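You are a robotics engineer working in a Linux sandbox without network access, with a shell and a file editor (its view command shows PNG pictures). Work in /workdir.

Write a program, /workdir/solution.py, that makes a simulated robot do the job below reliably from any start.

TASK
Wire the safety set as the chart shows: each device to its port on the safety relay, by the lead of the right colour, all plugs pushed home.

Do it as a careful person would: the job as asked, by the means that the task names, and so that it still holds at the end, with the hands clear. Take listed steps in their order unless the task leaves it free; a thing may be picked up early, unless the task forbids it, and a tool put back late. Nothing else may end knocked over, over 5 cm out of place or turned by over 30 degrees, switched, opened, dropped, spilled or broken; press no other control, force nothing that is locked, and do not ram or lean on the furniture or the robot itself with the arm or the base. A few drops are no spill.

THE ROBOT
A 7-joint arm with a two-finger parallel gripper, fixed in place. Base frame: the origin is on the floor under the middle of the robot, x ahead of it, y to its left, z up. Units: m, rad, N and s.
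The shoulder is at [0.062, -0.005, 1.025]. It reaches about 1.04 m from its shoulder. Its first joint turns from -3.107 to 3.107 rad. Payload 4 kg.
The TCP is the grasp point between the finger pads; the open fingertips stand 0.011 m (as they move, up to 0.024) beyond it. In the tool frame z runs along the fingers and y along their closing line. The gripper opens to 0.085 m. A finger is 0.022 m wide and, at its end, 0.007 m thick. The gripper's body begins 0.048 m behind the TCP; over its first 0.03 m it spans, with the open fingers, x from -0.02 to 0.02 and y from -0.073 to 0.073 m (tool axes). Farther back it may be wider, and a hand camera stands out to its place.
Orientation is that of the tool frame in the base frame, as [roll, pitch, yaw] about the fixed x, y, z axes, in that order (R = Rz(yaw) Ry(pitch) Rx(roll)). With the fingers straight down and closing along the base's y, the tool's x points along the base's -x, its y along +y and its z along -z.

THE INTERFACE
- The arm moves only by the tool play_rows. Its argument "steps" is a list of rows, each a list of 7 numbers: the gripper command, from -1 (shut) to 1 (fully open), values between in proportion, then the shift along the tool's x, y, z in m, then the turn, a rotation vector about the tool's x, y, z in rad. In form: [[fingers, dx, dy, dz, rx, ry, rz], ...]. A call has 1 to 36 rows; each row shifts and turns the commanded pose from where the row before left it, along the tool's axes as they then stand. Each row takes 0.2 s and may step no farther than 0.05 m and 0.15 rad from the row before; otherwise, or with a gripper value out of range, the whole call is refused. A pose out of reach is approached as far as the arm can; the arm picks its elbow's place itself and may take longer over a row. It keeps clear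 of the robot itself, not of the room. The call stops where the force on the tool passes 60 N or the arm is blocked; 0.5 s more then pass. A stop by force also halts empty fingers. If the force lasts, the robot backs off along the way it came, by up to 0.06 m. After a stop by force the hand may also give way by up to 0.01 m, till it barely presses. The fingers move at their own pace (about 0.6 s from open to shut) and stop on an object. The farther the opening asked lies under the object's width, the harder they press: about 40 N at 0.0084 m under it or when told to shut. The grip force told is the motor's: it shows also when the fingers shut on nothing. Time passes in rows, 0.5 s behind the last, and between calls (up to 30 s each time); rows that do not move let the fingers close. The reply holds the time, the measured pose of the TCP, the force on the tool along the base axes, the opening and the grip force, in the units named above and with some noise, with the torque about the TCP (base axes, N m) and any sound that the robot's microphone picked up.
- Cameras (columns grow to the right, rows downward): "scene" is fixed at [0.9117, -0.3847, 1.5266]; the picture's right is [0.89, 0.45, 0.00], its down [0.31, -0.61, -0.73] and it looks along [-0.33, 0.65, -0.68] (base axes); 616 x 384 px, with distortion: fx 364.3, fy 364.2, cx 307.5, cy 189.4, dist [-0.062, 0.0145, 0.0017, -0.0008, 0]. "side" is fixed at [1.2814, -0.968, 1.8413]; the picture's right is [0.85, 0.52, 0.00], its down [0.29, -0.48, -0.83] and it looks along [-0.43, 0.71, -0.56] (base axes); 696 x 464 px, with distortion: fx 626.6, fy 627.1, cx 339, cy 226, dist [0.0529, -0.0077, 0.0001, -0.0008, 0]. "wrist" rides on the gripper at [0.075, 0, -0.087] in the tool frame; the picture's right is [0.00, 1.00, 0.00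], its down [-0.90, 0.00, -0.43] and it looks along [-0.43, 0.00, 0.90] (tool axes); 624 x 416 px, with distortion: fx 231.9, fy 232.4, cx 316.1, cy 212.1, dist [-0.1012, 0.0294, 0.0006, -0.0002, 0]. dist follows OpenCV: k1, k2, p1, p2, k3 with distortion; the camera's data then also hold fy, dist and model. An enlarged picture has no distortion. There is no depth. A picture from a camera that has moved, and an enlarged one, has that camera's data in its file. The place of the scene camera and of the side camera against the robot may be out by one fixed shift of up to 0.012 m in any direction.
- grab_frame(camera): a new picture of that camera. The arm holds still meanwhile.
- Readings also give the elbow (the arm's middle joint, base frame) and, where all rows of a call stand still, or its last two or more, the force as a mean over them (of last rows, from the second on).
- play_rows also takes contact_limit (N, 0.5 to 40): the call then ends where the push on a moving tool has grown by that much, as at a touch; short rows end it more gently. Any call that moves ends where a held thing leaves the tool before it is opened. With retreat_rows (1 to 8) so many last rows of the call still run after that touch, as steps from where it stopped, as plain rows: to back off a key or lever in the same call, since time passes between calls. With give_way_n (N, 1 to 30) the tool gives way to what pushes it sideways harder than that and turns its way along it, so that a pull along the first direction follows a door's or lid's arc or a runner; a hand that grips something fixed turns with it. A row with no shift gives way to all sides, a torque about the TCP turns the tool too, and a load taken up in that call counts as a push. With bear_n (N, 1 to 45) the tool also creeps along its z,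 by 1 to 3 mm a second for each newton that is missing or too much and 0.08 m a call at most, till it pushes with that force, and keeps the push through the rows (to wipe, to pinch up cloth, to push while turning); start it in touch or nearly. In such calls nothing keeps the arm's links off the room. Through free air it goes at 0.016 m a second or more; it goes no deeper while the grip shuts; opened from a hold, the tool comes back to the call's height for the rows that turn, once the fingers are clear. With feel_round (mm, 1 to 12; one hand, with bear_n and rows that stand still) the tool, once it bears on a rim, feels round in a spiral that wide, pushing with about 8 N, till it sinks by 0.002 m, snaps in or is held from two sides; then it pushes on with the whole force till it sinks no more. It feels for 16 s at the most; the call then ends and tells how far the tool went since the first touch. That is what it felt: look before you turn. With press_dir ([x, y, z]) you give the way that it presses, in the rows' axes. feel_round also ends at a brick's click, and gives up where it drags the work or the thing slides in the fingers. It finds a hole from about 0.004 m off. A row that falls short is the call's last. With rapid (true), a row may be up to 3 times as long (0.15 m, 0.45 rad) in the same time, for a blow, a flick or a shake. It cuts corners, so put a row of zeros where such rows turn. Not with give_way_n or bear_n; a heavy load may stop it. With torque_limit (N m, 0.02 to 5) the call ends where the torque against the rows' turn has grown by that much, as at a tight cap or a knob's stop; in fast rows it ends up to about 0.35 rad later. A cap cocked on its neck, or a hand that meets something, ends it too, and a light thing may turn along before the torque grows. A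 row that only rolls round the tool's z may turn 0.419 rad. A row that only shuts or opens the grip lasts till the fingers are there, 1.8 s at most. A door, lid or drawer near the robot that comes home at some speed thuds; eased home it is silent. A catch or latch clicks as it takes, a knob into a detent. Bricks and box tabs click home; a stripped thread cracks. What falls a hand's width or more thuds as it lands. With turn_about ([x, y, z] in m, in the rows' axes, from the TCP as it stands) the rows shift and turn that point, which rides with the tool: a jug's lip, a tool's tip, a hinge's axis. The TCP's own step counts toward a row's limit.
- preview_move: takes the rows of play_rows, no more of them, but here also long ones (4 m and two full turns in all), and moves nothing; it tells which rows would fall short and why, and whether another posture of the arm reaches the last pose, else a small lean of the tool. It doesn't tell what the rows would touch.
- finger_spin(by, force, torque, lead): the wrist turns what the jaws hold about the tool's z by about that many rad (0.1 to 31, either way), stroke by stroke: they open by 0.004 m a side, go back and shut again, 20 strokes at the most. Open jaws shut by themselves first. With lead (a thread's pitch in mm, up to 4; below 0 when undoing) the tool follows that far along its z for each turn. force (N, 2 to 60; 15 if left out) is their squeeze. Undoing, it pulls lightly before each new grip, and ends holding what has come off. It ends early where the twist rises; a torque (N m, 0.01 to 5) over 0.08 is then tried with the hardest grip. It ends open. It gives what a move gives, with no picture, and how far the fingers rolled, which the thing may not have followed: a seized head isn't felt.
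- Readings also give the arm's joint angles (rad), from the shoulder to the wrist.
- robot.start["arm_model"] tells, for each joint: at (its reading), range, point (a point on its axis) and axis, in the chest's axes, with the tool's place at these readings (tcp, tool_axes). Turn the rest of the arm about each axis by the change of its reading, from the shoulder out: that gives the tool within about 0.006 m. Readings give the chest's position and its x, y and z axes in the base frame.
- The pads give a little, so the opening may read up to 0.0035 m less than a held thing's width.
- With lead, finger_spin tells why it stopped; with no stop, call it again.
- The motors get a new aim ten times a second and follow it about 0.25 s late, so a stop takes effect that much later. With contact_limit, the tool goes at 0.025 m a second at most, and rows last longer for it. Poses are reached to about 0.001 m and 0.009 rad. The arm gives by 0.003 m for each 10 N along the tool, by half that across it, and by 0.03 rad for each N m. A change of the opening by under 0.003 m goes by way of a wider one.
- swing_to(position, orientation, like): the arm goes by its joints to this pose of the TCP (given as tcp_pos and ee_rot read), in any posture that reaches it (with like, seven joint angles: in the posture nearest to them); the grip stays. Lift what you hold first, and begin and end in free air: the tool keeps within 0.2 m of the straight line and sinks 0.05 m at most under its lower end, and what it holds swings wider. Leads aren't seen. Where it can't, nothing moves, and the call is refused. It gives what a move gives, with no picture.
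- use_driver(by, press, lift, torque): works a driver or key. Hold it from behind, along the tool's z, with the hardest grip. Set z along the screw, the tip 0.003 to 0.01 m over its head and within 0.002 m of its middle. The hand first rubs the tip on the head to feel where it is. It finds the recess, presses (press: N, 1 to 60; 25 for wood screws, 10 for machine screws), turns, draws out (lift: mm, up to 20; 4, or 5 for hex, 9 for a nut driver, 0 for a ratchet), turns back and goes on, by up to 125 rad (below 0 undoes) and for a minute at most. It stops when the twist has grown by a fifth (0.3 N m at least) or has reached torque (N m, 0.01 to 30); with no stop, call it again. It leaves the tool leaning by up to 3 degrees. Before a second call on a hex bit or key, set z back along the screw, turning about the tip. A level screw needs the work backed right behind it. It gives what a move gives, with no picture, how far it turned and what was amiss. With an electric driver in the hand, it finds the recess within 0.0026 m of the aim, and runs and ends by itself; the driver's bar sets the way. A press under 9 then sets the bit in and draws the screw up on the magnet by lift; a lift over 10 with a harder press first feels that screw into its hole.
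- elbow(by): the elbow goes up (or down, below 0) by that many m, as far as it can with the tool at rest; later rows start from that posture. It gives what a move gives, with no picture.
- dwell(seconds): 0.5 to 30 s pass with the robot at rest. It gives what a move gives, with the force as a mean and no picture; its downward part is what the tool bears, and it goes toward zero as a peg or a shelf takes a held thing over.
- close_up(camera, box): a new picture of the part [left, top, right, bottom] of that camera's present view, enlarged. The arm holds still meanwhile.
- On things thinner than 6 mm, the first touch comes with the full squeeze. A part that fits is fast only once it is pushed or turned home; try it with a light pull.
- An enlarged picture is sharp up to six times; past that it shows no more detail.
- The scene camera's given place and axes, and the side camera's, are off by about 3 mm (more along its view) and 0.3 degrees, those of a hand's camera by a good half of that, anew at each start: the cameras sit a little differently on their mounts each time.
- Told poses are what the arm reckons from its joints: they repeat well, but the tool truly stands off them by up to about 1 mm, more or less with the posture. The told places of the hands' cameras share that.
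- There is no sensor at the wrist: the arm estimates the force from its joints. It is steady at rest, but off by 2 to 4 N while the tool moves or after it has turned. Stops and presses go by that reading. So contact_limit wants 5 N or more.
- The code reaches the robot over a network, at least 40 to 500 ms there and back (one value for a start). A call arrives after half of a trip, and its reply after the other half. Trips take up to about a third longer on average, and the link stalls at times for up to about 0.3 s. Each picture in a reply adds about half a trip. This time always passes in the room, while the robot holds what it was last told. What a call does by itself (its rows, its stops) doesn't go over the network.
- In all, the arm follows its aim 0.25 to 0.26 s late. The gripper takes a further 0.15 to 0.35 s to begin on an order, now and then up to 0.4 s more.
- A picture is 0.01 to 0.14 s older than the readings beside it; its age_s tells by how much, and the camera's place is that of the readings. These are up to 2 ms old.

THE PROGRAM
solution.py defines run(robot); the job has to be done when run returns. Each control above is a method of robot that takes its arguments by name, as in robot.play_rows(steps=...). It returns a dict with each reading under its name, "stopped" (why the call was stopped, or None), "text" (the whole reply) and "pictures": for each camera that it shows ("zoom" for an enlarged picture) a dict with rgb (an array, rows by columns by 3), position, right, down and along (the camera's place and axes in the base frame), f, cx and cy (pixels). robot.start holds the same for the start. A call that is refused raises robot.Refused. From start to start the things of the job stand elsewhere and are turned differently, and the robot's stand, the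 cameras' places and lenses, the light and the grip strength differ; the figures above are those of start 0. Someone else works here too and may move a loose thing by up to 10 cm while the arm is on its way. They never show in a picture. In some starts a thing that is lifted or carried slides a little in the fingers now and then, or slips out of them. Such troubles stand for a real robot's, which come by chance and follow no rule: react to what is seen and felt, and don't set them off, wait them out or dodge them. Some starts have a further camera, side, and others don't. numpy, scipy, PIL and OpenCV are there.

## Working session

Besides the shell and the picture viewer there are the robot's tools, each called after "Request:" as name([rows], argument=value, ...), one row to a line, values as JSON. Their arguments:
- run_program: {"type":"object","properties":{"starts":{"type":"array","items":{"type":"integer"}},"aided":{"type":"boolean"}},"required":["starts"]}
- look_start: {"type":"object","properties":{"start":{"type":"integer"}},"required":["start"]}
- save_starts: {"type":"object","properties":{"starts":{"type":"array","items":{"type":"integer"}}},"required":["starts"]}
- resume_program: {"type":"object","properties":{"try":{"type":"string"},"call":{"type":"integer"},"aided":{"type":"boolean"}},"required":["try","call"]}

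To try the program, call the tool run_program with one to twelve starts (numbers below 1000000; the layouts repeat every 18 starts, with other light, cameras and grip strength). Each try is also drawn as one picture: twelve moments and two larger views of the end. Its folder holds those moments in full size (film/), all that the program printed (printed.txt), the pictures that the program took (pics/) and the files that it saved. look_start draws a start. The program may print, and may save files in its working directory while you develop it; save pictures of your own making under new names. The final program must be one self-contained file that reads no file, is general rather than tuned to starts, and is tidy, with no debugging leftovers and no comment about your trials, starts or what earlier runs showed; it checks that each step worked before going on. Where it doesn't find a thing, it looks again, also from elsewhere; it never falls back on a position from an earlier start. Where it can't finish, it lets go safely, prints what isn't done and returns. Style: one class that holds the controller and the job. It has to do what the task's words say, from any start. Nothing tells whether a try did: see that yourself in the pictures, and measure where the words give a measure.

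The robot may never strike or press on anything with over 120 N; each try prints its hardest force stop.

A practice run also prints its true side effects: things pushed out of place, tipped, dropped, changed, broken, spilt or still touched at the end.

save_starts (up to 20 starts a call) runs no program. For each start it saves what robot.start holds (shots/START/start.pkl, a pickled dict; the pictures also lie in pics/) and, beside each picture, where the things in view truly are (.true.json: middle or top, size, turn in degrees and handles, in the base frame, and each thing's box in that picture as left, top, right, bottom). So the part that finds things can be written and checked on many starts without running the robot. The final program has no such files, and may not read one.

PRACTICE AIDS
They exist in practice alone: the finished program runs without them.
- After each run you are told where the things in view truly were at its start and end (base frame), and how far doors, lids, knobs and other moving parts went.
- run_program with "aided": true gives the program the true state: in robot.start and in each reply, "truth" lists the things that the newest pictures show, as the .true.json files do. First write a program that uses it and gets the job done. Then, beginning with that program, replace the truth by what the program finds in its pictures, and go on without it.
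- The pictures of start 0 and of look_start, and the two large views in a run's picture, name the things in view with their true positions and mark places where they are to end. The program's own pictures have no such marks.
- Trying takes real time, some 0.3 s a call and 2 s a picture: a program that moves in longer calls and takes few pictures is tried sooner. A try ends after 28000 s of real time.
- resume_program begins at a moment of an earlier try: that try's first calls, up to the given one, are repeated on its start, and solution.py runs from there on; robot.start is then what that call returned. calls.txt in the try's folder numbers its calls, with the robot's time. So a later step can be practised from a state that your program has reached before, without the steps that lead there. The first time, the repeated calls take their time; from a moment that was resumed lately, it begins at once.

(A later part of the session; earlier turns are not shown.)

```bash
cd /workdir && cat src/20_rack.py src/30_chart.py src/40_leads.py
```

```text
# ---------------------------------------------------------------- the rack

def relay_outline(view, top_z):
    """Middle, length and long direction of the relay's yellow top, were it at height top_z."""
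    step = 0.002
    points = grid([-1.1, -1.1, top_z], [step, 0, 0], [0, step, 0], 1100, 1100)
    mask = cv2.morphologyEx(colour_mask(sample(view, points), "yellow", 0.5), cv2.MORPH_CLOSE, disc(3))
    count, labels = cv2.connectedComponents(cv2.morphologyEx(mask, cv2.MORPH_OPEN, disc(13)))
    best = None
    for label in range(1, count):
        blob = cv2.dilate((labels == label).astype(np.uint8), disc(6)) & mask
        middle, sides, angle = cv2.minAreaRect(np.argwhere(blob).astype(np.float32))
        length, width = max(sides) * step, min(sides) * step
        if 0.14 < length < 0.30 and 0.35 < width / length < 0.8 and (best is None or blob.sum() > best[0]):
            along = np.radians(angle) + (np.pi / 2 if sides[1] > sides[0] else 0)
            best = (blob.sum(), np.array([-1.1 + middle[0] * step, -1.1 + middle[1] * step, top_z]), length, along)
    return best and best[1:]


def find_socket(view, y, reach=0.012):
    """Pixel place of the empty socket (dark hole, bright rim) near y on the rack's face, or None."""
    step, half = 0.00025, 30
    count = int(reach / step) + half
    points = grid([0, y + count * step, SOCKET_Z + count * step], [0, 0, -step], [0, -step, 0], 2 * count + 1, 2 * count + 1)
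    patch = sample(view, points)
    radius = np.hypot(*np.mgrid[-half:half + 1, -half:half + 1]) * step
    hole, rim = radius < 0.0040, np.abs(radius - 0.0050) < 0.0004
    face = (radius > 0.0060) & (radius < 0.0075)
    lightness = np.log(cv2.GaussianBlur(patch.mean(2), (0, 0), 1.0) + 0.03)

    def mean(image, zone):
        return cv2.filter2D(image, -1, (zone / zone.sum()).astype(np.float32))[half:-half, half:-half]

    def spread(zone):
        return np.sqrt(np.maximum(mean(lightness ** 2, zone) - mean(lightness, zone) ** 2, 0))

    score = mean(lightness, rim) + 0.5 * mean(lightness, face) - 1.5 * mean(lightness, hole)
    score -= 2 * spread(face) + spread(hole)
    i, j = np.unravel_index(np.argmax(score), score.shape)
    if score[i, j] < 0.15 or min(i, j) == 0 or max(i, j) == len(score) - 1:
        return None
    return project(view, points[i + half, j + half])


def fit_rack(sightings, height_known):
    """The rack's shift and turn, and the hand camera's shift on its mount, that best explain sightings of the sockets.

    A sighting is (view, socket's y, pixel). Without a known height the camera is taken to sit right.
    """
    def misses(p):
        return np.array([np.cross(turn_z(p[3]) @ [0, y, SOCKET_Z] + p[:3] - view["eye"] - view["tool_axes"] @ p[4:], rays(view, pixel))
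                         for view, y, pixel in sightings])

    held_still = np.array([0, 0, 100, 0, 0.1, 0.1, 0.1] if height_known else [0, 0, 0, 0, 100, 100, 100])
    p = least_squares(lambda p: np.append(misses(p), held_still * p), np.zeros(7), loss="soft_l1", f_scale=0.001, x_scale=0.001).x
    return p[:3], p[3], p[4:], np.linalg.norm(misses(p), axis=1)


# ---------------------------------------------------------------- the chart

def on_chart(pose, across, up):
    """Points of the chart, across from its middle and up from its foot; pose is its foot's x, y and yaw."""
    x, y, yaw = (np.asarray(value)[..., None] for value in pose)
    back = up * np.cos(CHART_LEAN)
    return np.stack(np.broadcast_arrays(x + back * np.cos(yaw) + across * np.sin(yaw),
                                        y + back * np.sin(yaw) - across * np.cos(yaw), up * np.sin(CHART_LEAN)), -1)


def chart_corners(pose):
    """Corners of the board and of the ground that it and its prop stand on."""
    across = CHART_WIDTH / 2 * np.array([-1, 1, -1, 1, -1, 1])
    corners = on_chart(pose, across, CHART_HEIGHT * np.array([0, 0, 1, 1, 1.33, 1.33]))
    corners[4:, 2] = 0
    return corners


def chart_patch(view, pose, left, right, low, high, step=0.0005):
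    across, up = np.meshgrid(np.arange(left, right, step), np.arange(high, low, -step))
    return sample(view, on_chart(pose, across.ravel(), up.ravel()).reshape(*up.shape, 3))


def find_chart(view, near=None):
    """The chart's pose and how well its number squares and bars fit the picture."""
    yellow = colour_mask(view["rgb"], "yellow").astype(np.float32)
    coloured = np.maximum.reduce([colour_mask(view["rgb"], colour) for colour in HUES]).astype(np.float32)
    squares = [(u, v + dv) for v in CHART_ROWS for u in (0.133, 0.172) for dv in (-0.011, 0.0, 0.011)]
    bars = [(u, v - 0.008) for v in CHART_ROWS for u in np.linspace(*CHART_BAR, 6)]
    plain = [(u, v + dv) for v in CHART_ROWS for u, dv in ((0.186, 0), (0.119, 0.008), (-0.03, 0.008), (-0.05, -0.008), (0.15, 0.0222))]

    def fit(poses, images):
        means = [sample(view, on_chart(poses.T, *np.transpose(points)), image).mean(1)
                 for points, image in zip((squares, bars, plain), images)]
        return (means[0] + means[1]) / 2 - means[2]

    if near is None:
        poses = np.mgrid[0.10:0.34:0.01, -0.36:0.30:0.008, -0.6:0.61:0.06].reshape(3, -1).T
        images = [cv2.GaussianBlur(image, (0, 0), 2.0) for image in (yellow, coloured, coloured)]
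        near = poses[np.argmax(np.concatenate([fit(part, images) for part in np.array_split(poses, 4)]))]
    images = [cv2.GaussianBlur(image, (0, 0), view["f"] / 200) for image in (yellow, coloured, coloured)]
    best = minimize(lambda pose: -fit(pose[None], images)[0], near, method="Nelder-Mead",
                    options={"initial_simplex": near + np.vstack([np.zeros(3), np.diag([0.006, 0.006, 0.04])])})
    return best.x, -best.fun


def likeness(print_patch, label_patch, scales):
    """How well the lettering of a label on the rack shows up, at one of the scales, in a patch of the chart."""
    target, label = print_patch.max(2), cv2.GaussianBlur(label_patch.max(2), (0, 0), 1.0)
    ink = np.argwhere(label < (np.percentile(label, 3) + np.percentile(label, 90)) / 2)
    (top, left), (bottom, right) = np.maximum(np.percentile(ink, [0.5, 99.5], axis=0).astype(int) + [[-4], [5]], 0)
    templates = [cv2.resize(label[top:bottom, left:right], None, fx=scale, fy=scale) for scale in scales]
    return max([cv2.matchTemplate(target, template, cv2.TM_CCOEFF_NORMED).max() for template in templates
                if np.all(np.less(template.shape, target.shape))], default=0.0)


def pair_off(scores):
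    """For each row, the column that it goes with; None where the pairing is in doubt."""
    rows, columns = linear_sum_assignment(-np.array(scores))
    self_log(np.round(np.array(scores, float), 2).tolist())  # DEV
    return columns if np.sum(np.argmax(scores, 1) == columns) >= len(rows) - 1 else None


def read_chart(view, pose, face_views):
    """(colour, port's y, device's y) for each row of the chart, matched with the rack's own labels; or None."""
    def rack_patch(y, corner, down, height, half_width, step=0.0002):
        nearest = face_views[min(face_views, key=lambda at: abs(at - y))]
        return sample(nearest, grid(np.add(corner, [0, y + half_width, 0]), np.multiply(down, step), [0, -step, 0],
                                    int(height / step), int(2 * half_width / step)))

    labels = [rack_patch(y, [0, 0, 0.0168], [0, 0, -1], 0.0096, 0.025) for y in DEVICE_Y]
    digits = [rack_patch(y, [0.031, 0, 0.06], [-1, 0, 0], 0.028, 0.012) for y in PORT_Y]
    names = [chart_patch(view, pose, *CHART_NAME, v - 0.022, v + 0.022) for v in CHART_ROWS]
    numbers = [chart_patch(view, pose, *CHART_NUMBER, v - 0.022, v + 0.022) for v in CHART_ROWS]
    bars = [chart_patch(view, pose, *CHART_BAR, v - 0.011, v - 0.005) for v in CHART_ROWS]
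    colours = pair_off([[colour_mask(bar, colour).mean() for colour in HUES] for bar in bars])
    ports = pair_off([[likeness(number, digit, np.geomspace(0.45, 0.8, 12)) for digit in digits] for number in numbers])
    devices = pair_off([[likeness(name, label, np.geomspace(0.8, 1.5, 40)) for label in labels] for name in names])
    global DBG; DBG = labels, digits, names, numbers  # DEV
    if colours is None or ports is None or devices is None:
        return None
    return [(list(HUES)[c], PORT_Y[p], DEVICE_Y[d]) for c, p, d in zip(colours, ports, devices)]


# ---------------------------------------------------------------- maps of the bench, a cell to the millimetre

def cells(points):
    return (np.asarray(points)[..., :2] - BENCH[::2]) * 1000


def blank_map():
    return np.zeros(np.round(cells(BENCH[1::2])).astype(int), np.uint8)


def bench_points(height):
    return grid([*BENCH[::2], height], [0.001, 0, 0], [0, 0.001, 0], *blank_map().shape)


def map_at(bench_map, points):
    """The map's values at points; those off the bench get the value at its edge."""
    index = np.clip(np.round(cells(points)).astype(int), 0, np.subtract(bench_map.shape, 1))
    return bench_map[index[..., 0], index[..., 1]]


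def fill(bench_map, points, value=1):
    """Marks the area that the points span."""
    cv2.fillConvexPoly(bench_map, cv2.convexHull(np.round(cells(points)[:, ::-1]).astype(np.int32)), value)


def around(place, yaw, along, across):
    """The points (x, y) at every pair of distances along and across a direction from a place."""
    along, across = (values.ravel() for values in np.meshgrid(along, across))
    cos, sin = np.cos(yaw)[..., None], np.sin(yaw)[..., None]
    return np.asarray(place)[..., None, :2] + np.stack([along * cos - across * sin, along * sin + across * cos], -1)


def lead_maps(view, solids):
    """Where on the bench the view shows each colour, leaving out what the solids cover."""
    picture = cv2.GaussianBlur(sample(view, bench_points(0.006)), (0, 0), 0.8)
    hidden, eye = blank_map(), view["eye"]
    for corners in solids:
        fill(hidden, eye + (corners - eye) * ((eye[2] - 0.006) / np.maximum(eye[2] - corners[:, 2:], 0.02)))
    hidden = cv2.dilate(hidden, disc(5))
    hidden[[*range(6), *range(-6, 0)]] = hidden[:, [*range(6), *range(-6, 0)]] = 1
    maps = {}
    for colour in HUES:
        strength = tint(picture, colour)
        shown = colour_mask(picture, colour, 0.16) & (strength > 0.42 * cv2.dilate(strength, disc(4))) & (1 - hidden)
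        _, labels, stats, _ = cv2.connectedComponentsWithStats(shown)
        maps[colour] = ((stats[labels, cv2.CC_STAT_AREA] > 60) & (labels > 0)).astype(np.uint8)
    return maps


# ---------------------------------------------------------------- plugs and cables

def find_plugs(lead_map):
    """Poses (x, y, z, yaw, pitch) of the plugs in a map: a thick body with a boot behind and bare metal ahead."""
    zones = ((1.0, np.linspace(-0.0115, 0.0115, 7), np.linspace(-0.006, 0.006, 5)),
             (0.5, np.linspace(-0.028, -0.016, 5), [-0.001, 0.001]),
             (-1.0, [0.0175, 0.0195, 0.022], np.linspace(-0.006, 0.006, 5)),
             (-0.3, [-0.022, -0.019], [-0.009, 0.009]),
             (-0.5, np.linspace(-0.012, 0.012, 5), [-0.011, -0.010, 0.010, 0.011]))
    soft = cv2.GaussianBlur(lead_map.astype(np.float32), (0, 0), 1.0)
    labels, count = ndimage.label(cv2.distanceTransform(lead_map, cv2.DIST_L2, 5) > 5.2)
    found = []
    for middle in ndimage.center_of_mass(labels > 0, labels, range(1, count + 1)):
        x, y, yaw = *(np.divide(middle, 1000) + BENCH[::2]), 0.0
        for shift, turns in ((0.002, np.arange(-np.pi, np.pi, 0.2)), (0.0005, np.linspace(-0.15, 0.15, 11))):
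            tries = np.stack(np.meshgrid(x + shift * np.arange(-3, 4), y + shift * np.arange(-3, 4), yaw + turns), -1).reshape(-1, 3)
            scores = sum(weight * map_at(soft, around(tries, tries[:, 2], along, across)).mean(1) for weight, along, across in zones)
            x, y, yaw = tries[np.argmax(scores)]
        found.append((scores.max(), np.array([x, y, PLUG_Z, yaw, 0.0])))
    return [plug for score, plug in found if score > 0.95
            and not any(rival > score and np.linalg.norm(other[:2] - plug[:2]) < 0.016 for rival, other in found)]


def find_cable(lead_map):
    """Poses (x, y, z, yaw, pitch) along the single, fairly straight stretches of cable in a map."""
    depth = cv2.distanceTransform(lead_map, cv2.DIST_L2, 5)
    marked = np.argwhere(lead_map)
    stretches = []
    for cell in np.argwhere((depth >= cv2.dilate(depth, disc(1))) & (depth > 1.3) & (depth < 4.5)):
        if all(np.linalg.norm(cells(stretch) - cell) > 7 for stretch in stretches):
            near = marked[np.linalg.norm(marked - cell, axis=1) < 14]
            spreads, directions = np.linalg.eigh(np.cov(near.T))
            if spreads[0] < 7 and spreads[1] > 45:
                stretches.append(np.array([*(near.mean(0) / 1000 + BENCH[::2]), CABLE_RADIUS, np.arctan2(*directions[::-1, 1]), 0.0]))
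    return stretches


def plug_edges(pose, eye):
    """Lines on a plug that show as edges from the eye: seven round its coloured part, then two across the metal."""
    axis = heading(*pose[3:])
    sight = eye - pose[:3]
    near = sight - (sight @ axis) * axis
    near /= np.linalg.norm(near)
    rim = 135 if (sight + BODY_END * axis) @ axis < 0 else 45
    tip = 0 if (sight - PIN_END * axis) @ axis < 0 else 180
    body, nut, pin = PLUG_RADIUS, NUT_RADIUS - 0.0001, PIN_RADIUS
    right = [((0.011, body, 87), (-0.011, body, 87)), ((-BODY_END, body, 90), (-BODY_END, body, rim)),
             ((-0.018, BOOT_RADII[0], 88), (-0.023, BOOT_RADII[1], 88))]
    ends = (right + [np.multiply(line[::-1], [1, 1, -1]) for line in right]
            + [((at, radius, turn - 55), (at, radius, turn + 55)) for at, radius, turn in ((BODY_END, body, 0), (NUT_END, nut, 0), (PIN_END, pin, tip))])
    along, radius, angle = np.array([np.linspace(*line, 9) for line in ends]).transpose(2, 0, 1)[..., None]
    return pose[:3] + along * axis + radius * (np.cos(np.radians(angle)) * near + np.sin(np.radians(angle)) * np.cross(axis, near))


def fit_plug(view, colour, guess, spread, held=False):
    """The plug pose near the guess whose edges match the picture, and the share of them that do."""
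    scale = view["f"] / ((guess[:3] - view["eye"]) @ view["axes"][2])
    coloured, bright = (cv2.GaussianBlur(image, (0, 0), max(0.7, 0.00015 * scale)) for image in (tint(view["rgb"], colour), view["rgb"].max(2)))
    lines = [1, 2, 4, 5, 6, 7, 8] if held else list(range(9))
    pose = np.array(guess, float)
    for reach in (0.004, 0.0025, 0.0015, 0.0008):
        pixels = project(view, plug_edges(pose, view["eye"])[lines])
        normals = np.gradient(pixels, axis=1)[..., ::-1] * [1, -1]
        normals /= np.linalg.norm(normals, axis=-1, keepdims=True)
        offsets = np.linspace(-reach, reach, 81)
        places = (pixels[..., None, :] + normals[..., None, :] * offsets[:, None] * scale).astype(np.float32)
        slopes = [np.gradient(cv2.remap(coloured if line < 7 else bright, at, None, cv2.INTER_LINEAR, borderMode=cv2.BORDER_REPLICATE), axis=1)
                  for line, at in zip(lines, np.nan_to_num(places))]
        strength = np.array([-slope if line < 7 else np.abs(slope) for line, slope in zip(lines, slopes)])
        strength = ndimage.gaussian_filter1d(strength, 1.0, axis=1) * np.exp(-0.5 * (offsets / reach) ** 2)
        found = pixels + normals * offsets[strength.argmax(2)][..., None] * scale
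        clear = strength.max(2) / (offsets[1] - offsets[0]) > 15

        def misses(p):
            gaps = np.sum((project(view, plug_edges(p, view["eye"])[lines]) - found) * normals, -1)
            return np.nan_to_num(gaps / scale / 0.0003) * clear

        pose = least_squares(lambda p: np.append(np.arcsinh(misses(p)), (p - guess) / spread), pose, x_scale=spread).x
    global DBG; DBG = found, clear, misses(pose)  # DEV
    return pose, np.mean(clear & (np.abs(misses(pose)) < 1.5))


# ---------------------------------------------------------------- room for the hand

def height_map(solids, margin):
    """How high things stand on each cell of the bench, with a margin round them; the bench's rim counts as a wall."""
    heights = blank_map().astype(np.float32)
    for corners in sorted(solids, key=lambda corners: corners[:, 2].max()):
        fill(heights, corners, corners[:, 2].max() + margin)
    heights[-1] = heights[:, -1] = 1.0
    return cv2.dilate(heights, disc(1000 * margin))


def hand_points(opening):
    """Points all through the hand, in the tool frame."""
    parts = []
    for x0, x1, half, widens, z0, z1 in HAND_BOXES:
        half += widens * opening / 2
        spans = [np.linspace(low, high, int((high - low) / 0.012) + 2) for low, high in ((x0, x1), (-half, half), (z0, z1))]
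        parts.append(np.stack(np.meshgrid(*spans), -1).reshape(-1, 3))
    return np.concatenate(parts)


def clutter_map(lead_maps):
    """Where anything of the leads lies, the bare metal of their plugs included."""
    clutter = blank_map()
    for lead_map in lead_maps:
        clutter |= lead_map
        for plug in find_plugs(lead_map):
            fill(clutter, around(plug, plug[3], [0, NUT_END], [-NUT_RADIUS, NUT_RADIUS]))
            fill(clutter, around(plug, plug[3], [0, PIN_END], [-PIN_RADIUS, PIN_RADIUS]))
    return clutter


def bare_width(own, others, part):
    """How wide the bench is bare across a plug or a stretch of cable, where the fingers would stand."""
    across = np.arange(0.0, 0.04, 0.001)
    along = np.linspace(-1, 1, 14) * (PAD_HALF_WIDTH + 0.002)
    own, others = (sum(map_at(clutter, around(part, part[3], along, side * across)).reshape(len(across), -1).sum(1) for side in (-1, 1))
                   for clutter in (own, others))
    return 2 * np.append(across[others + own * (across > part[2] + 0.005) > 1], across[-1])[0]


def middle_of(lead_map):
    return np.argwhere(lead_map).mean(0) / 1000 + BENCH[::2]


def free_ends(lead_map, y):
    """Where a lead from the socket at y ends, if it lies along the rack: its plug may be hidden."""
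    end = max(np.argwhere(lead_map) / 1000 + BENCH[::2], key=lambda point: abs(point[1] - y))
    return [end] if abs(end[1] - y) > 0.1 and end[0] > LANDING_X else []


def moved(lead_map, shift):
    return ndimage.shift(lead_map, 1000 * shift, order=0) if np.any(shift) else lead_map


def shift_between(before, after):
    """The small shift (x, y) that best lays one map over another."""
    overlap = cv2.matchTemplate(np.pad(after, 35), before, cv2.TM_CCORR)
    return (np.array(np.unravel_index(overlap.argmax(), overlap.shape)) - 35) / 1000


def nearness_map(lead_maps):
    """For each cell of the bench, 1 on any of the leads, falling to 0 at 5 cm from them."""
    bare = 1 - np.maximum.reduce([blank_map(), *lead_maps])
    return np.clip(1 - cv2.distanceTransform(bare, cv2.DIST_L2, 5) / 50, 0, 1)


# ---------------------------------------------------------------- grips and their costs

def curl_at(part, middle):
    """To which side of a part its lead curls back by itself, from -1 (right) to 1 (left), by where the lead's middle is."""
    return np.clip((middle - part[:2]) @ heading(part[3] + np.pi / 2)[:2] / 0.025, -1, 1)


def wins_plug(grip):
    """Whether the grip holds a plug ready for its socket, at once or after reeling it in."""
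    return grip.tail >= 0 and grip.opening > 0.020 and 0 <= grip.tilt < 0.45


def plug_grips(plugs, own, others):
    """Grips on the plugs, with their costs: best upright and roomy."""
    for plug in plugs:
        width, curl = bare_width(own, others, plug), curl_at(plug, middle_of(own))
        opening = min(PLUG_OPENING, width - 2 * FINGER_THICKNESS - 0.002)
        for tilt, roll in product((0.0, 0.1, 0.2, 0.3, 0.4), (0.0, 0.12, -0.12)):
            if opening > 0.020 and tilt + abs(roll) < 0.45:
                yield 0.8 * tilt + 1.5 * abs(roll) - 5 * min(width, 0.06), Grip(plug, opening, tilt, roll, 0.0, curl)


def cable_grips(ends, own, others, widest):
    """Grips on the cable, with their costs: best upright, roomy and just behind one of the ends."""
    middle = middle_of(own)
    for stretch in find_cable(own):
        width, along = bare_width(own, others, stretch), heading(stretch[3])[:2]
        to_end = min((end[:2] - stretch[:2] for end in ends), key=np.linalg.norm, default=0.19 * along)
        tail = np.copysign(min(np.linalg.norm(to_end), 0.19), to_end @ along)
        cost = 0.25 + 2 * abs(abs(tail) - 0.06) + 4 * abs(to_end @ [-along[1], along[0]]) - 5 * min(width, 0.06)
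        openings = {min(most, width - 2 * FINGER_THICKNESS - 0.004) for most in (widest, CABLE_OPENING)}
        for opening, turn, skew in product(openings, (0.0, np.pi), (0.0, 0.35, -0.35)):
            if opening > 0.014 + 0.01 * abs(skew) and abs(tail) > 0.04:
                curl = curl_at(stretch + [0, 0, 0, turn, 0], middle)
                for tilt in CABLE_TILTS:
                    grip = Grip(stretch + [0, 0, 0, turn + skew, 0], opening, tilt, 0.0, tail * np.cos(turn), curl)
                    yield cost + 0.6 * abs(tilt) + abs(skew) + 10 * (widest - opening) + 1.5 * (not wins_plug(grip)), grip
```

```bash
cd /workdir && cat src/62_find.py src/64_grip.py
```

```text
    # ------------------------------------------------------------ finding the rack

    def find_rack(self):
        """Puts the working frame on the rack."""
        top = USUAL_BENCH_HEIGHT + RACK_TOP
        shoulder = self.shoulder()
        seen = [relay_outline(self.view(p, name), top) for name, p in self.start["pictures"].items()]
        bearings = [self.bearing(outline[0]) for outline in seen if outline] + [0.0, 0.8, -0.8]
        position, axes = self.tool()
        self.play([(position + max(0.0, top + 0.28 - position[2]) * UP, axes)])
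        self.flip_wrist(bearings[0])
        for bearing in bearings:
            self.go(self.pose(shoulder * [1, 1, 0] + 0.40 * heading(bearing) + (top + 0.28) * UP, bearing))
            outline = relay_outline(self.look(), top)
            if outline and self.frame_from_relay(outline) and self.frame_from_sockets([(0.0, 0.0, 0.42)], False):
                return
            self.slide([0, 0, top + 0.28 - self.origin[2] - self.tool()[0][2]])
            self.shift_frame(-self.origin @ self.axes, -np.arctan2(self.axes[1, 0], self.axes[0, 0]))
        raise RuntimeError("the safety relay was not found")

    def frame_from_relay(self, outline):
        """Looks down on the relay, whose known length tells its height."""
        middle, _, along = outline
        facing = along + np.pi / 2 if abs(wrap(along + np.pi / 2 - self.bearing(middle))) < np.pi / 2 else along - np.pi / 2
        self.go(self.pose(middle + 0.02 * heading(facing) + 0.26 * UP, facing))
        view = self.look()
        outline = relay_outline(view, middle[2])
        if not outline:
            return False
        middle, length, along = outline
        middle = view["eye"] + (middle - view["eye"]) * RELAY_LENGTH / length
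        facing += wrap(2 * (along + np.pi / 2 - facing)) / 2
        self.shift_frame(middle - RELAY_DEPTH / 2 * heading(facing) - RACK_TOP * UP, facing)
        return True

    def frame_from_sockets(self, outlooks, height_known):
        """Refines the frame on the sockets as seen from each (y, yaw, tilt), and keeps the pictures."""
        views = [(y, self.look_at_face(y, yaw, tilt)) for y, yaw, tilt in outlooks]
        sightings = [(view, at, find_socket(view, at, 0.014)) for y, view in views for at in PORT_Y + DEVICE_Y if abs(at - y) < 0.1]
        sightings = [sighting for sighting in sightings if sighting[2] is not None]
        if len(sightings) < 2 * len(outlooks) + 1:
            return False
        shift, turn, mount_shift, misses = fit_rack(sightings, height_known)
        self.log('rack', len(sightings), np.round(shift * 1000, 1), round(turn, 4), 'mount', np.round(mount_shift * 1000, 1), np.round(misses * 1000, 1))  # DEV
        if np.median(misses) > 0.0015:
            return False
        self.shift_frame(shift, turn)
        self.mount_error += mount_shift
        self.face_views = {y: dict(view, eye=(view["eye"] + view["tool_axes"] @ mount_shift - shift) @ turn_z(turn), axes=view["axes"] @ turn_z(turn))
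                           for (y, view), (_, _, tilt) in zip(views, outlooks) if tilt}
        return True

    def look_at_face(self, y, yaw=0.0, tilt=0.42):
        """A picture of the sockets round y."""
        self.go(self.pose([-0.03, y, 0.14] if tilt else [-0.05, y, 0.11], yaw, tilt), still=2)
        return self.look_closely([[0, y + dy, SOCKET_Z + dz] for dy in (-0.115, 0.115) for dz in (-0.03, 0.03)])

    def feel_bench(self):
        """Touches a bare spot of the bench, and puts the frame at its height."""
        self.look_over([-0.12, 0.0])
        nearness = nearness_map(self.in_sight.values())
        spots = [self.pose([x, y, FINGERTIP], 0.0) for x in np.arange(-0.06, -0.2, -0.02) for y in np.arange(-0.14, 0.15, 0.02)]
        spot = min(filter(self.reaches, spots), key=lambda spot: max(map_at(nearness, spot), 0.2))
        self.opening = 0.0
        self.travel(spot + [0, 0, 0.014, 0, 0, 0])
        if self.slide([0, 0, -0.028], step=0.0015, contact_limit=6):
            raise RuntimeError("the bench was not felt")
        self.log('touch', self.tool()[0][2] - FINGERTIP)  # DEV
        self.shift_frame((self.tool()[0][2] - FINGERTIP) * UP)
        self.slide([0, 0, 0.11 - FINGERTIP])

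    def calibrate(self):
        """Settles the frame and the hand camera's place by touch and by views from several sides."""
        self.feel_bench()
        self.opening = FULL_OPENING
        outlooks = ((0.0, 0.0, 0.0), (0.03, -1.1, 0.0), (0.16, 0.0, 0.42), (0.0, 0.0, 0.42), (-0.20, 0.0, 0.42), (-0.03, 1.1, 0.0))
        if not any(self.frame_from_sockets(outlooks, True) for _ in range(2)):
            raise RuntimeError("the sockets were not found")

    def find_wiring(self):
        """Reads the chart: for each colour, the y of its port and of its device."""
        for y, z in ((0.0, 0.36), (-0.15, 0.38), (0.15, 0.38)):
            self.travel(self.pose([0.05, y, z], 0.0, 0.65))
            pose, fit = find_chart(self.look())
            if fit > 0.5:
                view = self.look_closely(on_chart(pose, np.array([-0.22, 0.2] * 2), np.repeat([0.0, 0.24], 2)))
                self.chart = find_chart(view, pose)[0]
                wires = read_chart(view, self.chart, self.face_views)
                self.log('chart', pose, fit, self.chart, wires)  # DEV
                if wires:
                    return {colour: (port, device) for colour, port, device in wires}
        raise RuntimeError("the chart could not be read")

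    # ------------------------------------------------------------ keeping track of the leads

    def solids(self):
        """The corners of everything that stands on the bench."""
        plugs = [(BOOT_END - NUT_END, 0, y - NUT_RADIUS, y + NUT_RADIUS, SOCKET_Z + NUT_RADIUS) for y in self.seated]
        return [box_corners(box) for box in (*RACK_BOXES, *plugs)] + ([] if self.chart is None else [chart_corners(self.chart)])

    def filled(self, colour):
        return [y for y in self.sockets[colour] if y in self.seated]

    def is_home(self, y):
        return self.seated.get(y, 1.0) < 0.002

    def place(self, colour):
        """Where a lead was last seen or put."""
        return middle_of(self.maps[colour]) if colour in self.maps else np.array(SEARCH_SPOTS[0])

    def note(self, colour, corners):
        """Notes the area in which a lead should now be lying."""
        self.maps[colour] = blank_map()
        fill(self.maps[colour], np.clip(np.asarray(corners)[:, :2], BENCH[::2], np.subtract(BENCH[1::2], 0.001)))

    def nearness(self, colour):
        return nearness_map(self.maps[other] for other in self.maps if other != colour)

    def look_over(self, spot):
        """Surveys the leads from above a spot of the bench, or from as near to it as the arm reaches."""
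        yaw, foot = self.bearing(spot), np.array([*spot[:2], SAFE_Z])
        for back in np.arange(0.06, 0.6, 0.02):
            tilt = max(0.0, np.arctan2(back, 0.38) - 0.2)
            pose = self.pose(foot - (back - 0.075 * np.cos(tilt) - 0.087 * np.sin(tilt)) * heading(yaw), yaw, tilt)
            if self.distance(pose) < 0.5 or self.reaches(pose):
                break
        self.travel(pose)
        return self.survey(spot)

    def survey(self, spot):
        """Maps the leads from where the hand is; keeps and returns the maps of those sought at the spot or seen whole."""
        self.in_sight, self.speeds, kept = lead_maps(self.look(), self.solids()), {}, {}
        for colour, lead_map in self.in_sight.items():
            sought = colour not in self.maps or np.linalg.norm(self.place(colour) - spot) < 0.1
            if lead_map.sum() > 400 if sought else lead_map.sum() > 2500 and np.linalg.norm(middle_of(lead_map) - spot) < 0.3:
                self.maps[colour] = kept[colour] = lead_map
        return kept

    def watch(self, spot):
        """Surveys twice from above a spot, to tell which of the loose leads are sliding and how fast."""
        before, then = self.look_over(spot), self.reading["t"]
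        self.reading = self.robot.dwell(seconds=0.5)
        self.survey(spot)
        for colour in before:
            if colour in self.sockets and not self.filled(colour) and self.in_sight[colour].sum() > 400:
                shift = shift_between(before[colour], self.in_sight[colour])
                if np.linalg.norm(shift) > 0.0025:
                    self.speeds[colour] = shift / (self.reading["t"] - then)
        self.log('watch', self.dumps, self.reading["t"], np.round(spot, 2), list(before), self.speeds or '')  # DEV
        return list(before)

    def sliding_lead(self):
        """Checks on the loose leads, first where the hand last took hold; returns one that is sliding away, if any."""
        unchecked = [colour for colour in self.sockets if not self.filled(colour)]
        while unchecked:
            unchecked.sort(key=lambda colour: np.linalg.norm(self.place(colour) - self.last_pick))
            seen = self.watch(self.place(unchecked[0]))
            unchecked = [colour for colour in unchecked[1:] if colour not in seen]
            if self.speeds:
                return max(self.speeds, key=lambda colour: self.distance(self.place(colour) + 30 * self.speeds[colour]))
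        return None

    def find_lead(self, colour):
        """Brings a lead into sight, from a new side after each setback; returns whether it was found."""
        aside = min(self.setbacks[colour], 2) * 0.04 * heading(2.4 * self.setbacks[colour])[:2]
        if colour in self.speeds or colour in self.watch(self.place(colour) + aside):
            return True
        self.maps.pop(colour, None)
        return any(colour in self.look_over(spot) for spot in SEARCH_SPOTS) and colour in self.watch(self.place(colour))

    # ------------------------------------------------------------ gripping a lead

    def grip_pose(self, grip):
        """The tool pose that takes the grip's part with the fingertips just above the bench."""
        part = grip.part
        pose = self.pose(part[:3], part[3], grip.tilt) + [0, 0, 0, 0, *grip.roll * heading(part[3] + np.pi / 2)[:2]]
        axes = tool_axes(*pose[3:])
        overhang = np.abs(axes[2, :2]) @ [PAD_HALF_WIDTH, grip.opening / 2 + FINGER_THICKNESS]
        pose[:3] -= max(HOLD_DEPTH, FINGERTIP + (0.95 * part[2] - overhang) / axes[2, 2]) * axes[:, 2]
        return pose

    def fits(self, grip, heights):
        """Whether the arm reaches the grip, with the hand clear of all that stands on the bench on its way down."""
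        pose = self.grip_pose(grip)
        if not self.reaches(pose) or abs(pose[3] - self.middle_yaw(pose)) > ROLL_RANGE:
            return False
        hand, way = hand_points(grip.opening), np.linspace(pose, self.leaned(pose + [0, 0, SAFE_Z - pose[2], 0, 0, 0]), 9)[:5]
        return all(np.all(points[:, 2] > map_at(heights, points) - 0.002) for points in (at[:3] + hand @ tool_axes(*at[3:]).T for at in way))

    def best_grip(self, options, margins):
        """The cheapest of the (cost, grip) options that fits and hasn't failed twice; or None."""
        for margin in margins:
            heights = height_map(self.solids(), margin)
            for _, grip in sorted(options, key=lambda option: option[0]):
                if sum(np.linalg.norm(grip.part[:2] - bad) < 0.012 for bad in self.bad_grips) < 2 and self.fits(grip, heights):
                    return grip
        return None

    def find_grip(self, colour):
        """The best grip that wins a free plug of the lead; for a loose lead, failing that, any grip; or None."""
        if not self.find_lead(colour):
            return None
        own = moved(self.in_sight[colour], REACH_TIME * self.speeds.get(colour, 0))
        others = clutter_map(moved(self.in_sight[other], REACH_TIME * self.speeds.get(other, 0)) for other in HUES if other != colour)
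        plugs, sliding = find_plugs(own), colour in self.speeds
        options = [] if sliding else list(plug_grips(plugs, own, others))
        if self.filled(colour):
            options += cable_grips(plugs or free_ends(own, self.filled(colour)[0]), own, others, PLUG_OPENING)
            return self.best_grip([(cost, grip) for cost, grip in options if wins_plug(grip) and grip.tail < 0.15], [0.004])
        options += cable_grips(plugs, own, others, CATCHING_OPENING if sliding else PLUG_OPENING)
        landings = [self.best_landing(colour, curl)[0] for curl in (-1, 0, 1)]
        options = [(cost + 0.2 * self.distance(grip.part) + np.interp(grip.curl, (-1, 0, 1), landings), grip) for cost, grip in options]
        return self.best_grip(options, [0.018, 0.007] if sliding else [0.007])

    def sight_part(self, colour, grip):
        """Where the grip's part will be when the fingers shut, by a look from close by; or None."""
        part, slide = grip.part, GRIP_TIME * self.speeds.get(colour, np.zeros(2))
        view = self.look_closely(part[:3] - [*slide, 0] + (0.06 if grip.tail else 0.045) * np.array([heading(angle) for angle in range(6)]))
        found = (find_cable if grip.tail else find_plugs)(moved(lead_maps(view, self.solids())[colour], slide))
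        seen = min(found, key=lambda seen: np.linalg.norm(seen[:2] - part[:2]), default=None)
        if seen is None or np.linalg.norm(seen[:2] - part[:2]) > (0.025 if grip.tail else 0.012):
            self.log('  not there', self.dumps, seen)  # DEV
            return None
        if grip.tail:
            return np.array([*seen[:3], part[3] + np.clip(wrap(2 * (seen[3] - part[3])) / 2, -0.05, 0.05), 0.0])
        seen, fit = fit_plug(view, colour, seen, np.array([0.005, 0.005, 0.005, 0.1, 0.1]))
        self.log('  fit', self.dumps, seen, round(fit, 2))  # DEV
        if fit < 0.5 or abs(wrap(seen[3] - part[3])) > 0.4:
            return None
        return np.array([*(seen[:2] - 0.0005 * heading(seen[3])[:2]), max(seen[2] - 0.001, PLUG_Z), *seen[3:]])

    def pick(self, colour, grip):
        """Takes a planned grip; returns whether the fingers hold the lead."""
        self.log('pick', self.reading["t"], colour, grip.part[:4], *np.round(grip[1:], 3))  # DEV
        self.opening, self.last_pick = grip.opening, grip.part[:2]
        self.bad_grips.append(grip.part[:2])
        seen = self.sight_part(colour, grip) if self.travel(self.grip_pose(grip) + [0, 0, 0.04, 0, 0, 0]) else None
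        if seen is None:
            return False
        pose = self.grip_pose(grip._replace(part=seen))
        self.hold = Hold(np.linalg.norm(pose[:3] - seen[:3]), grip.tilt * wins_plug(grip), grip.tail)
        if self.go(pose + [0, 0, 0.018, 0, 0, 0]) and self.go(pose, step=0.005, contact_limit=10):
            self.set_fingers(0.0)
            if grip.tail and wins_plug(grip):
                self.reel_in(grip.opening)
            if self.holds_plug() or grip.tail and self.holds_any():
                return True
        self.log('  missed')  # DEV
        self.set_fingers(grip.opening)
        self.slide([0, 0, 0.05])
        return False

    def stroke(self, opening, length):
        """Draws the held cable back along the bench, and takes hold again where it was before."""
        axes, fingers = self.tool()[1], 2 * opening / FULL_OPENING - 1
        ahead = (length * heading(self.present_pose()[3]) - 0.002 * UP) @ axes
        rows = [(-1, -0.5), (-1, -0.5), (fingers, 0), (fingers, 1), (fingers, 0), (-1, 0), (-1, 0), (-1, 0)]
        self.reading = self.robot.play_rows(steps=[[float(grip), *(share * ahead).tolist(), 0, 0, 0] for grip, share in rows])
        self.trace()  # DEV
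        self.log('  stroke', self.reading["finger_gap"])  # DEV

    def reel_in(self, opening):
        """Works along the held cable, stroke by stroke, till the fingers feel the plug's body, and then to its middle."""
        for _ in range(MOST_STROKES):
            before = self.reading["finger_gap"]
            if not self.holds_any() or self.reading["stopped"]:
                return
            self.stroke(opening, STROKE)
            if self.reading["finger_gap"] > PLUG_GAPS[0]:
                if before < BOOT_GAP:
                    self.stroke(opening, 0.6 * STROKE)
                self.hold = self.hold._replace(depth=(self.tool()[0][2] - PLUG_Z) / np.cos(self.hold.tilt), tail=0.0)
                return
            self.hold = self.hold._replace(tail=max(self.hold.tail - STROKE, 0.04))

    def holds_plug(self):
        return not self.hold.tail and PLUG_GAPS[0] < self.reading["finger_gap"] < PLUG_GAPS[1]

    def holds_any(self):
        return self.opening == 0.0 and EMPTY_GAP < self.reading["finger_gap"] < PLUG_GAPS[1]
```

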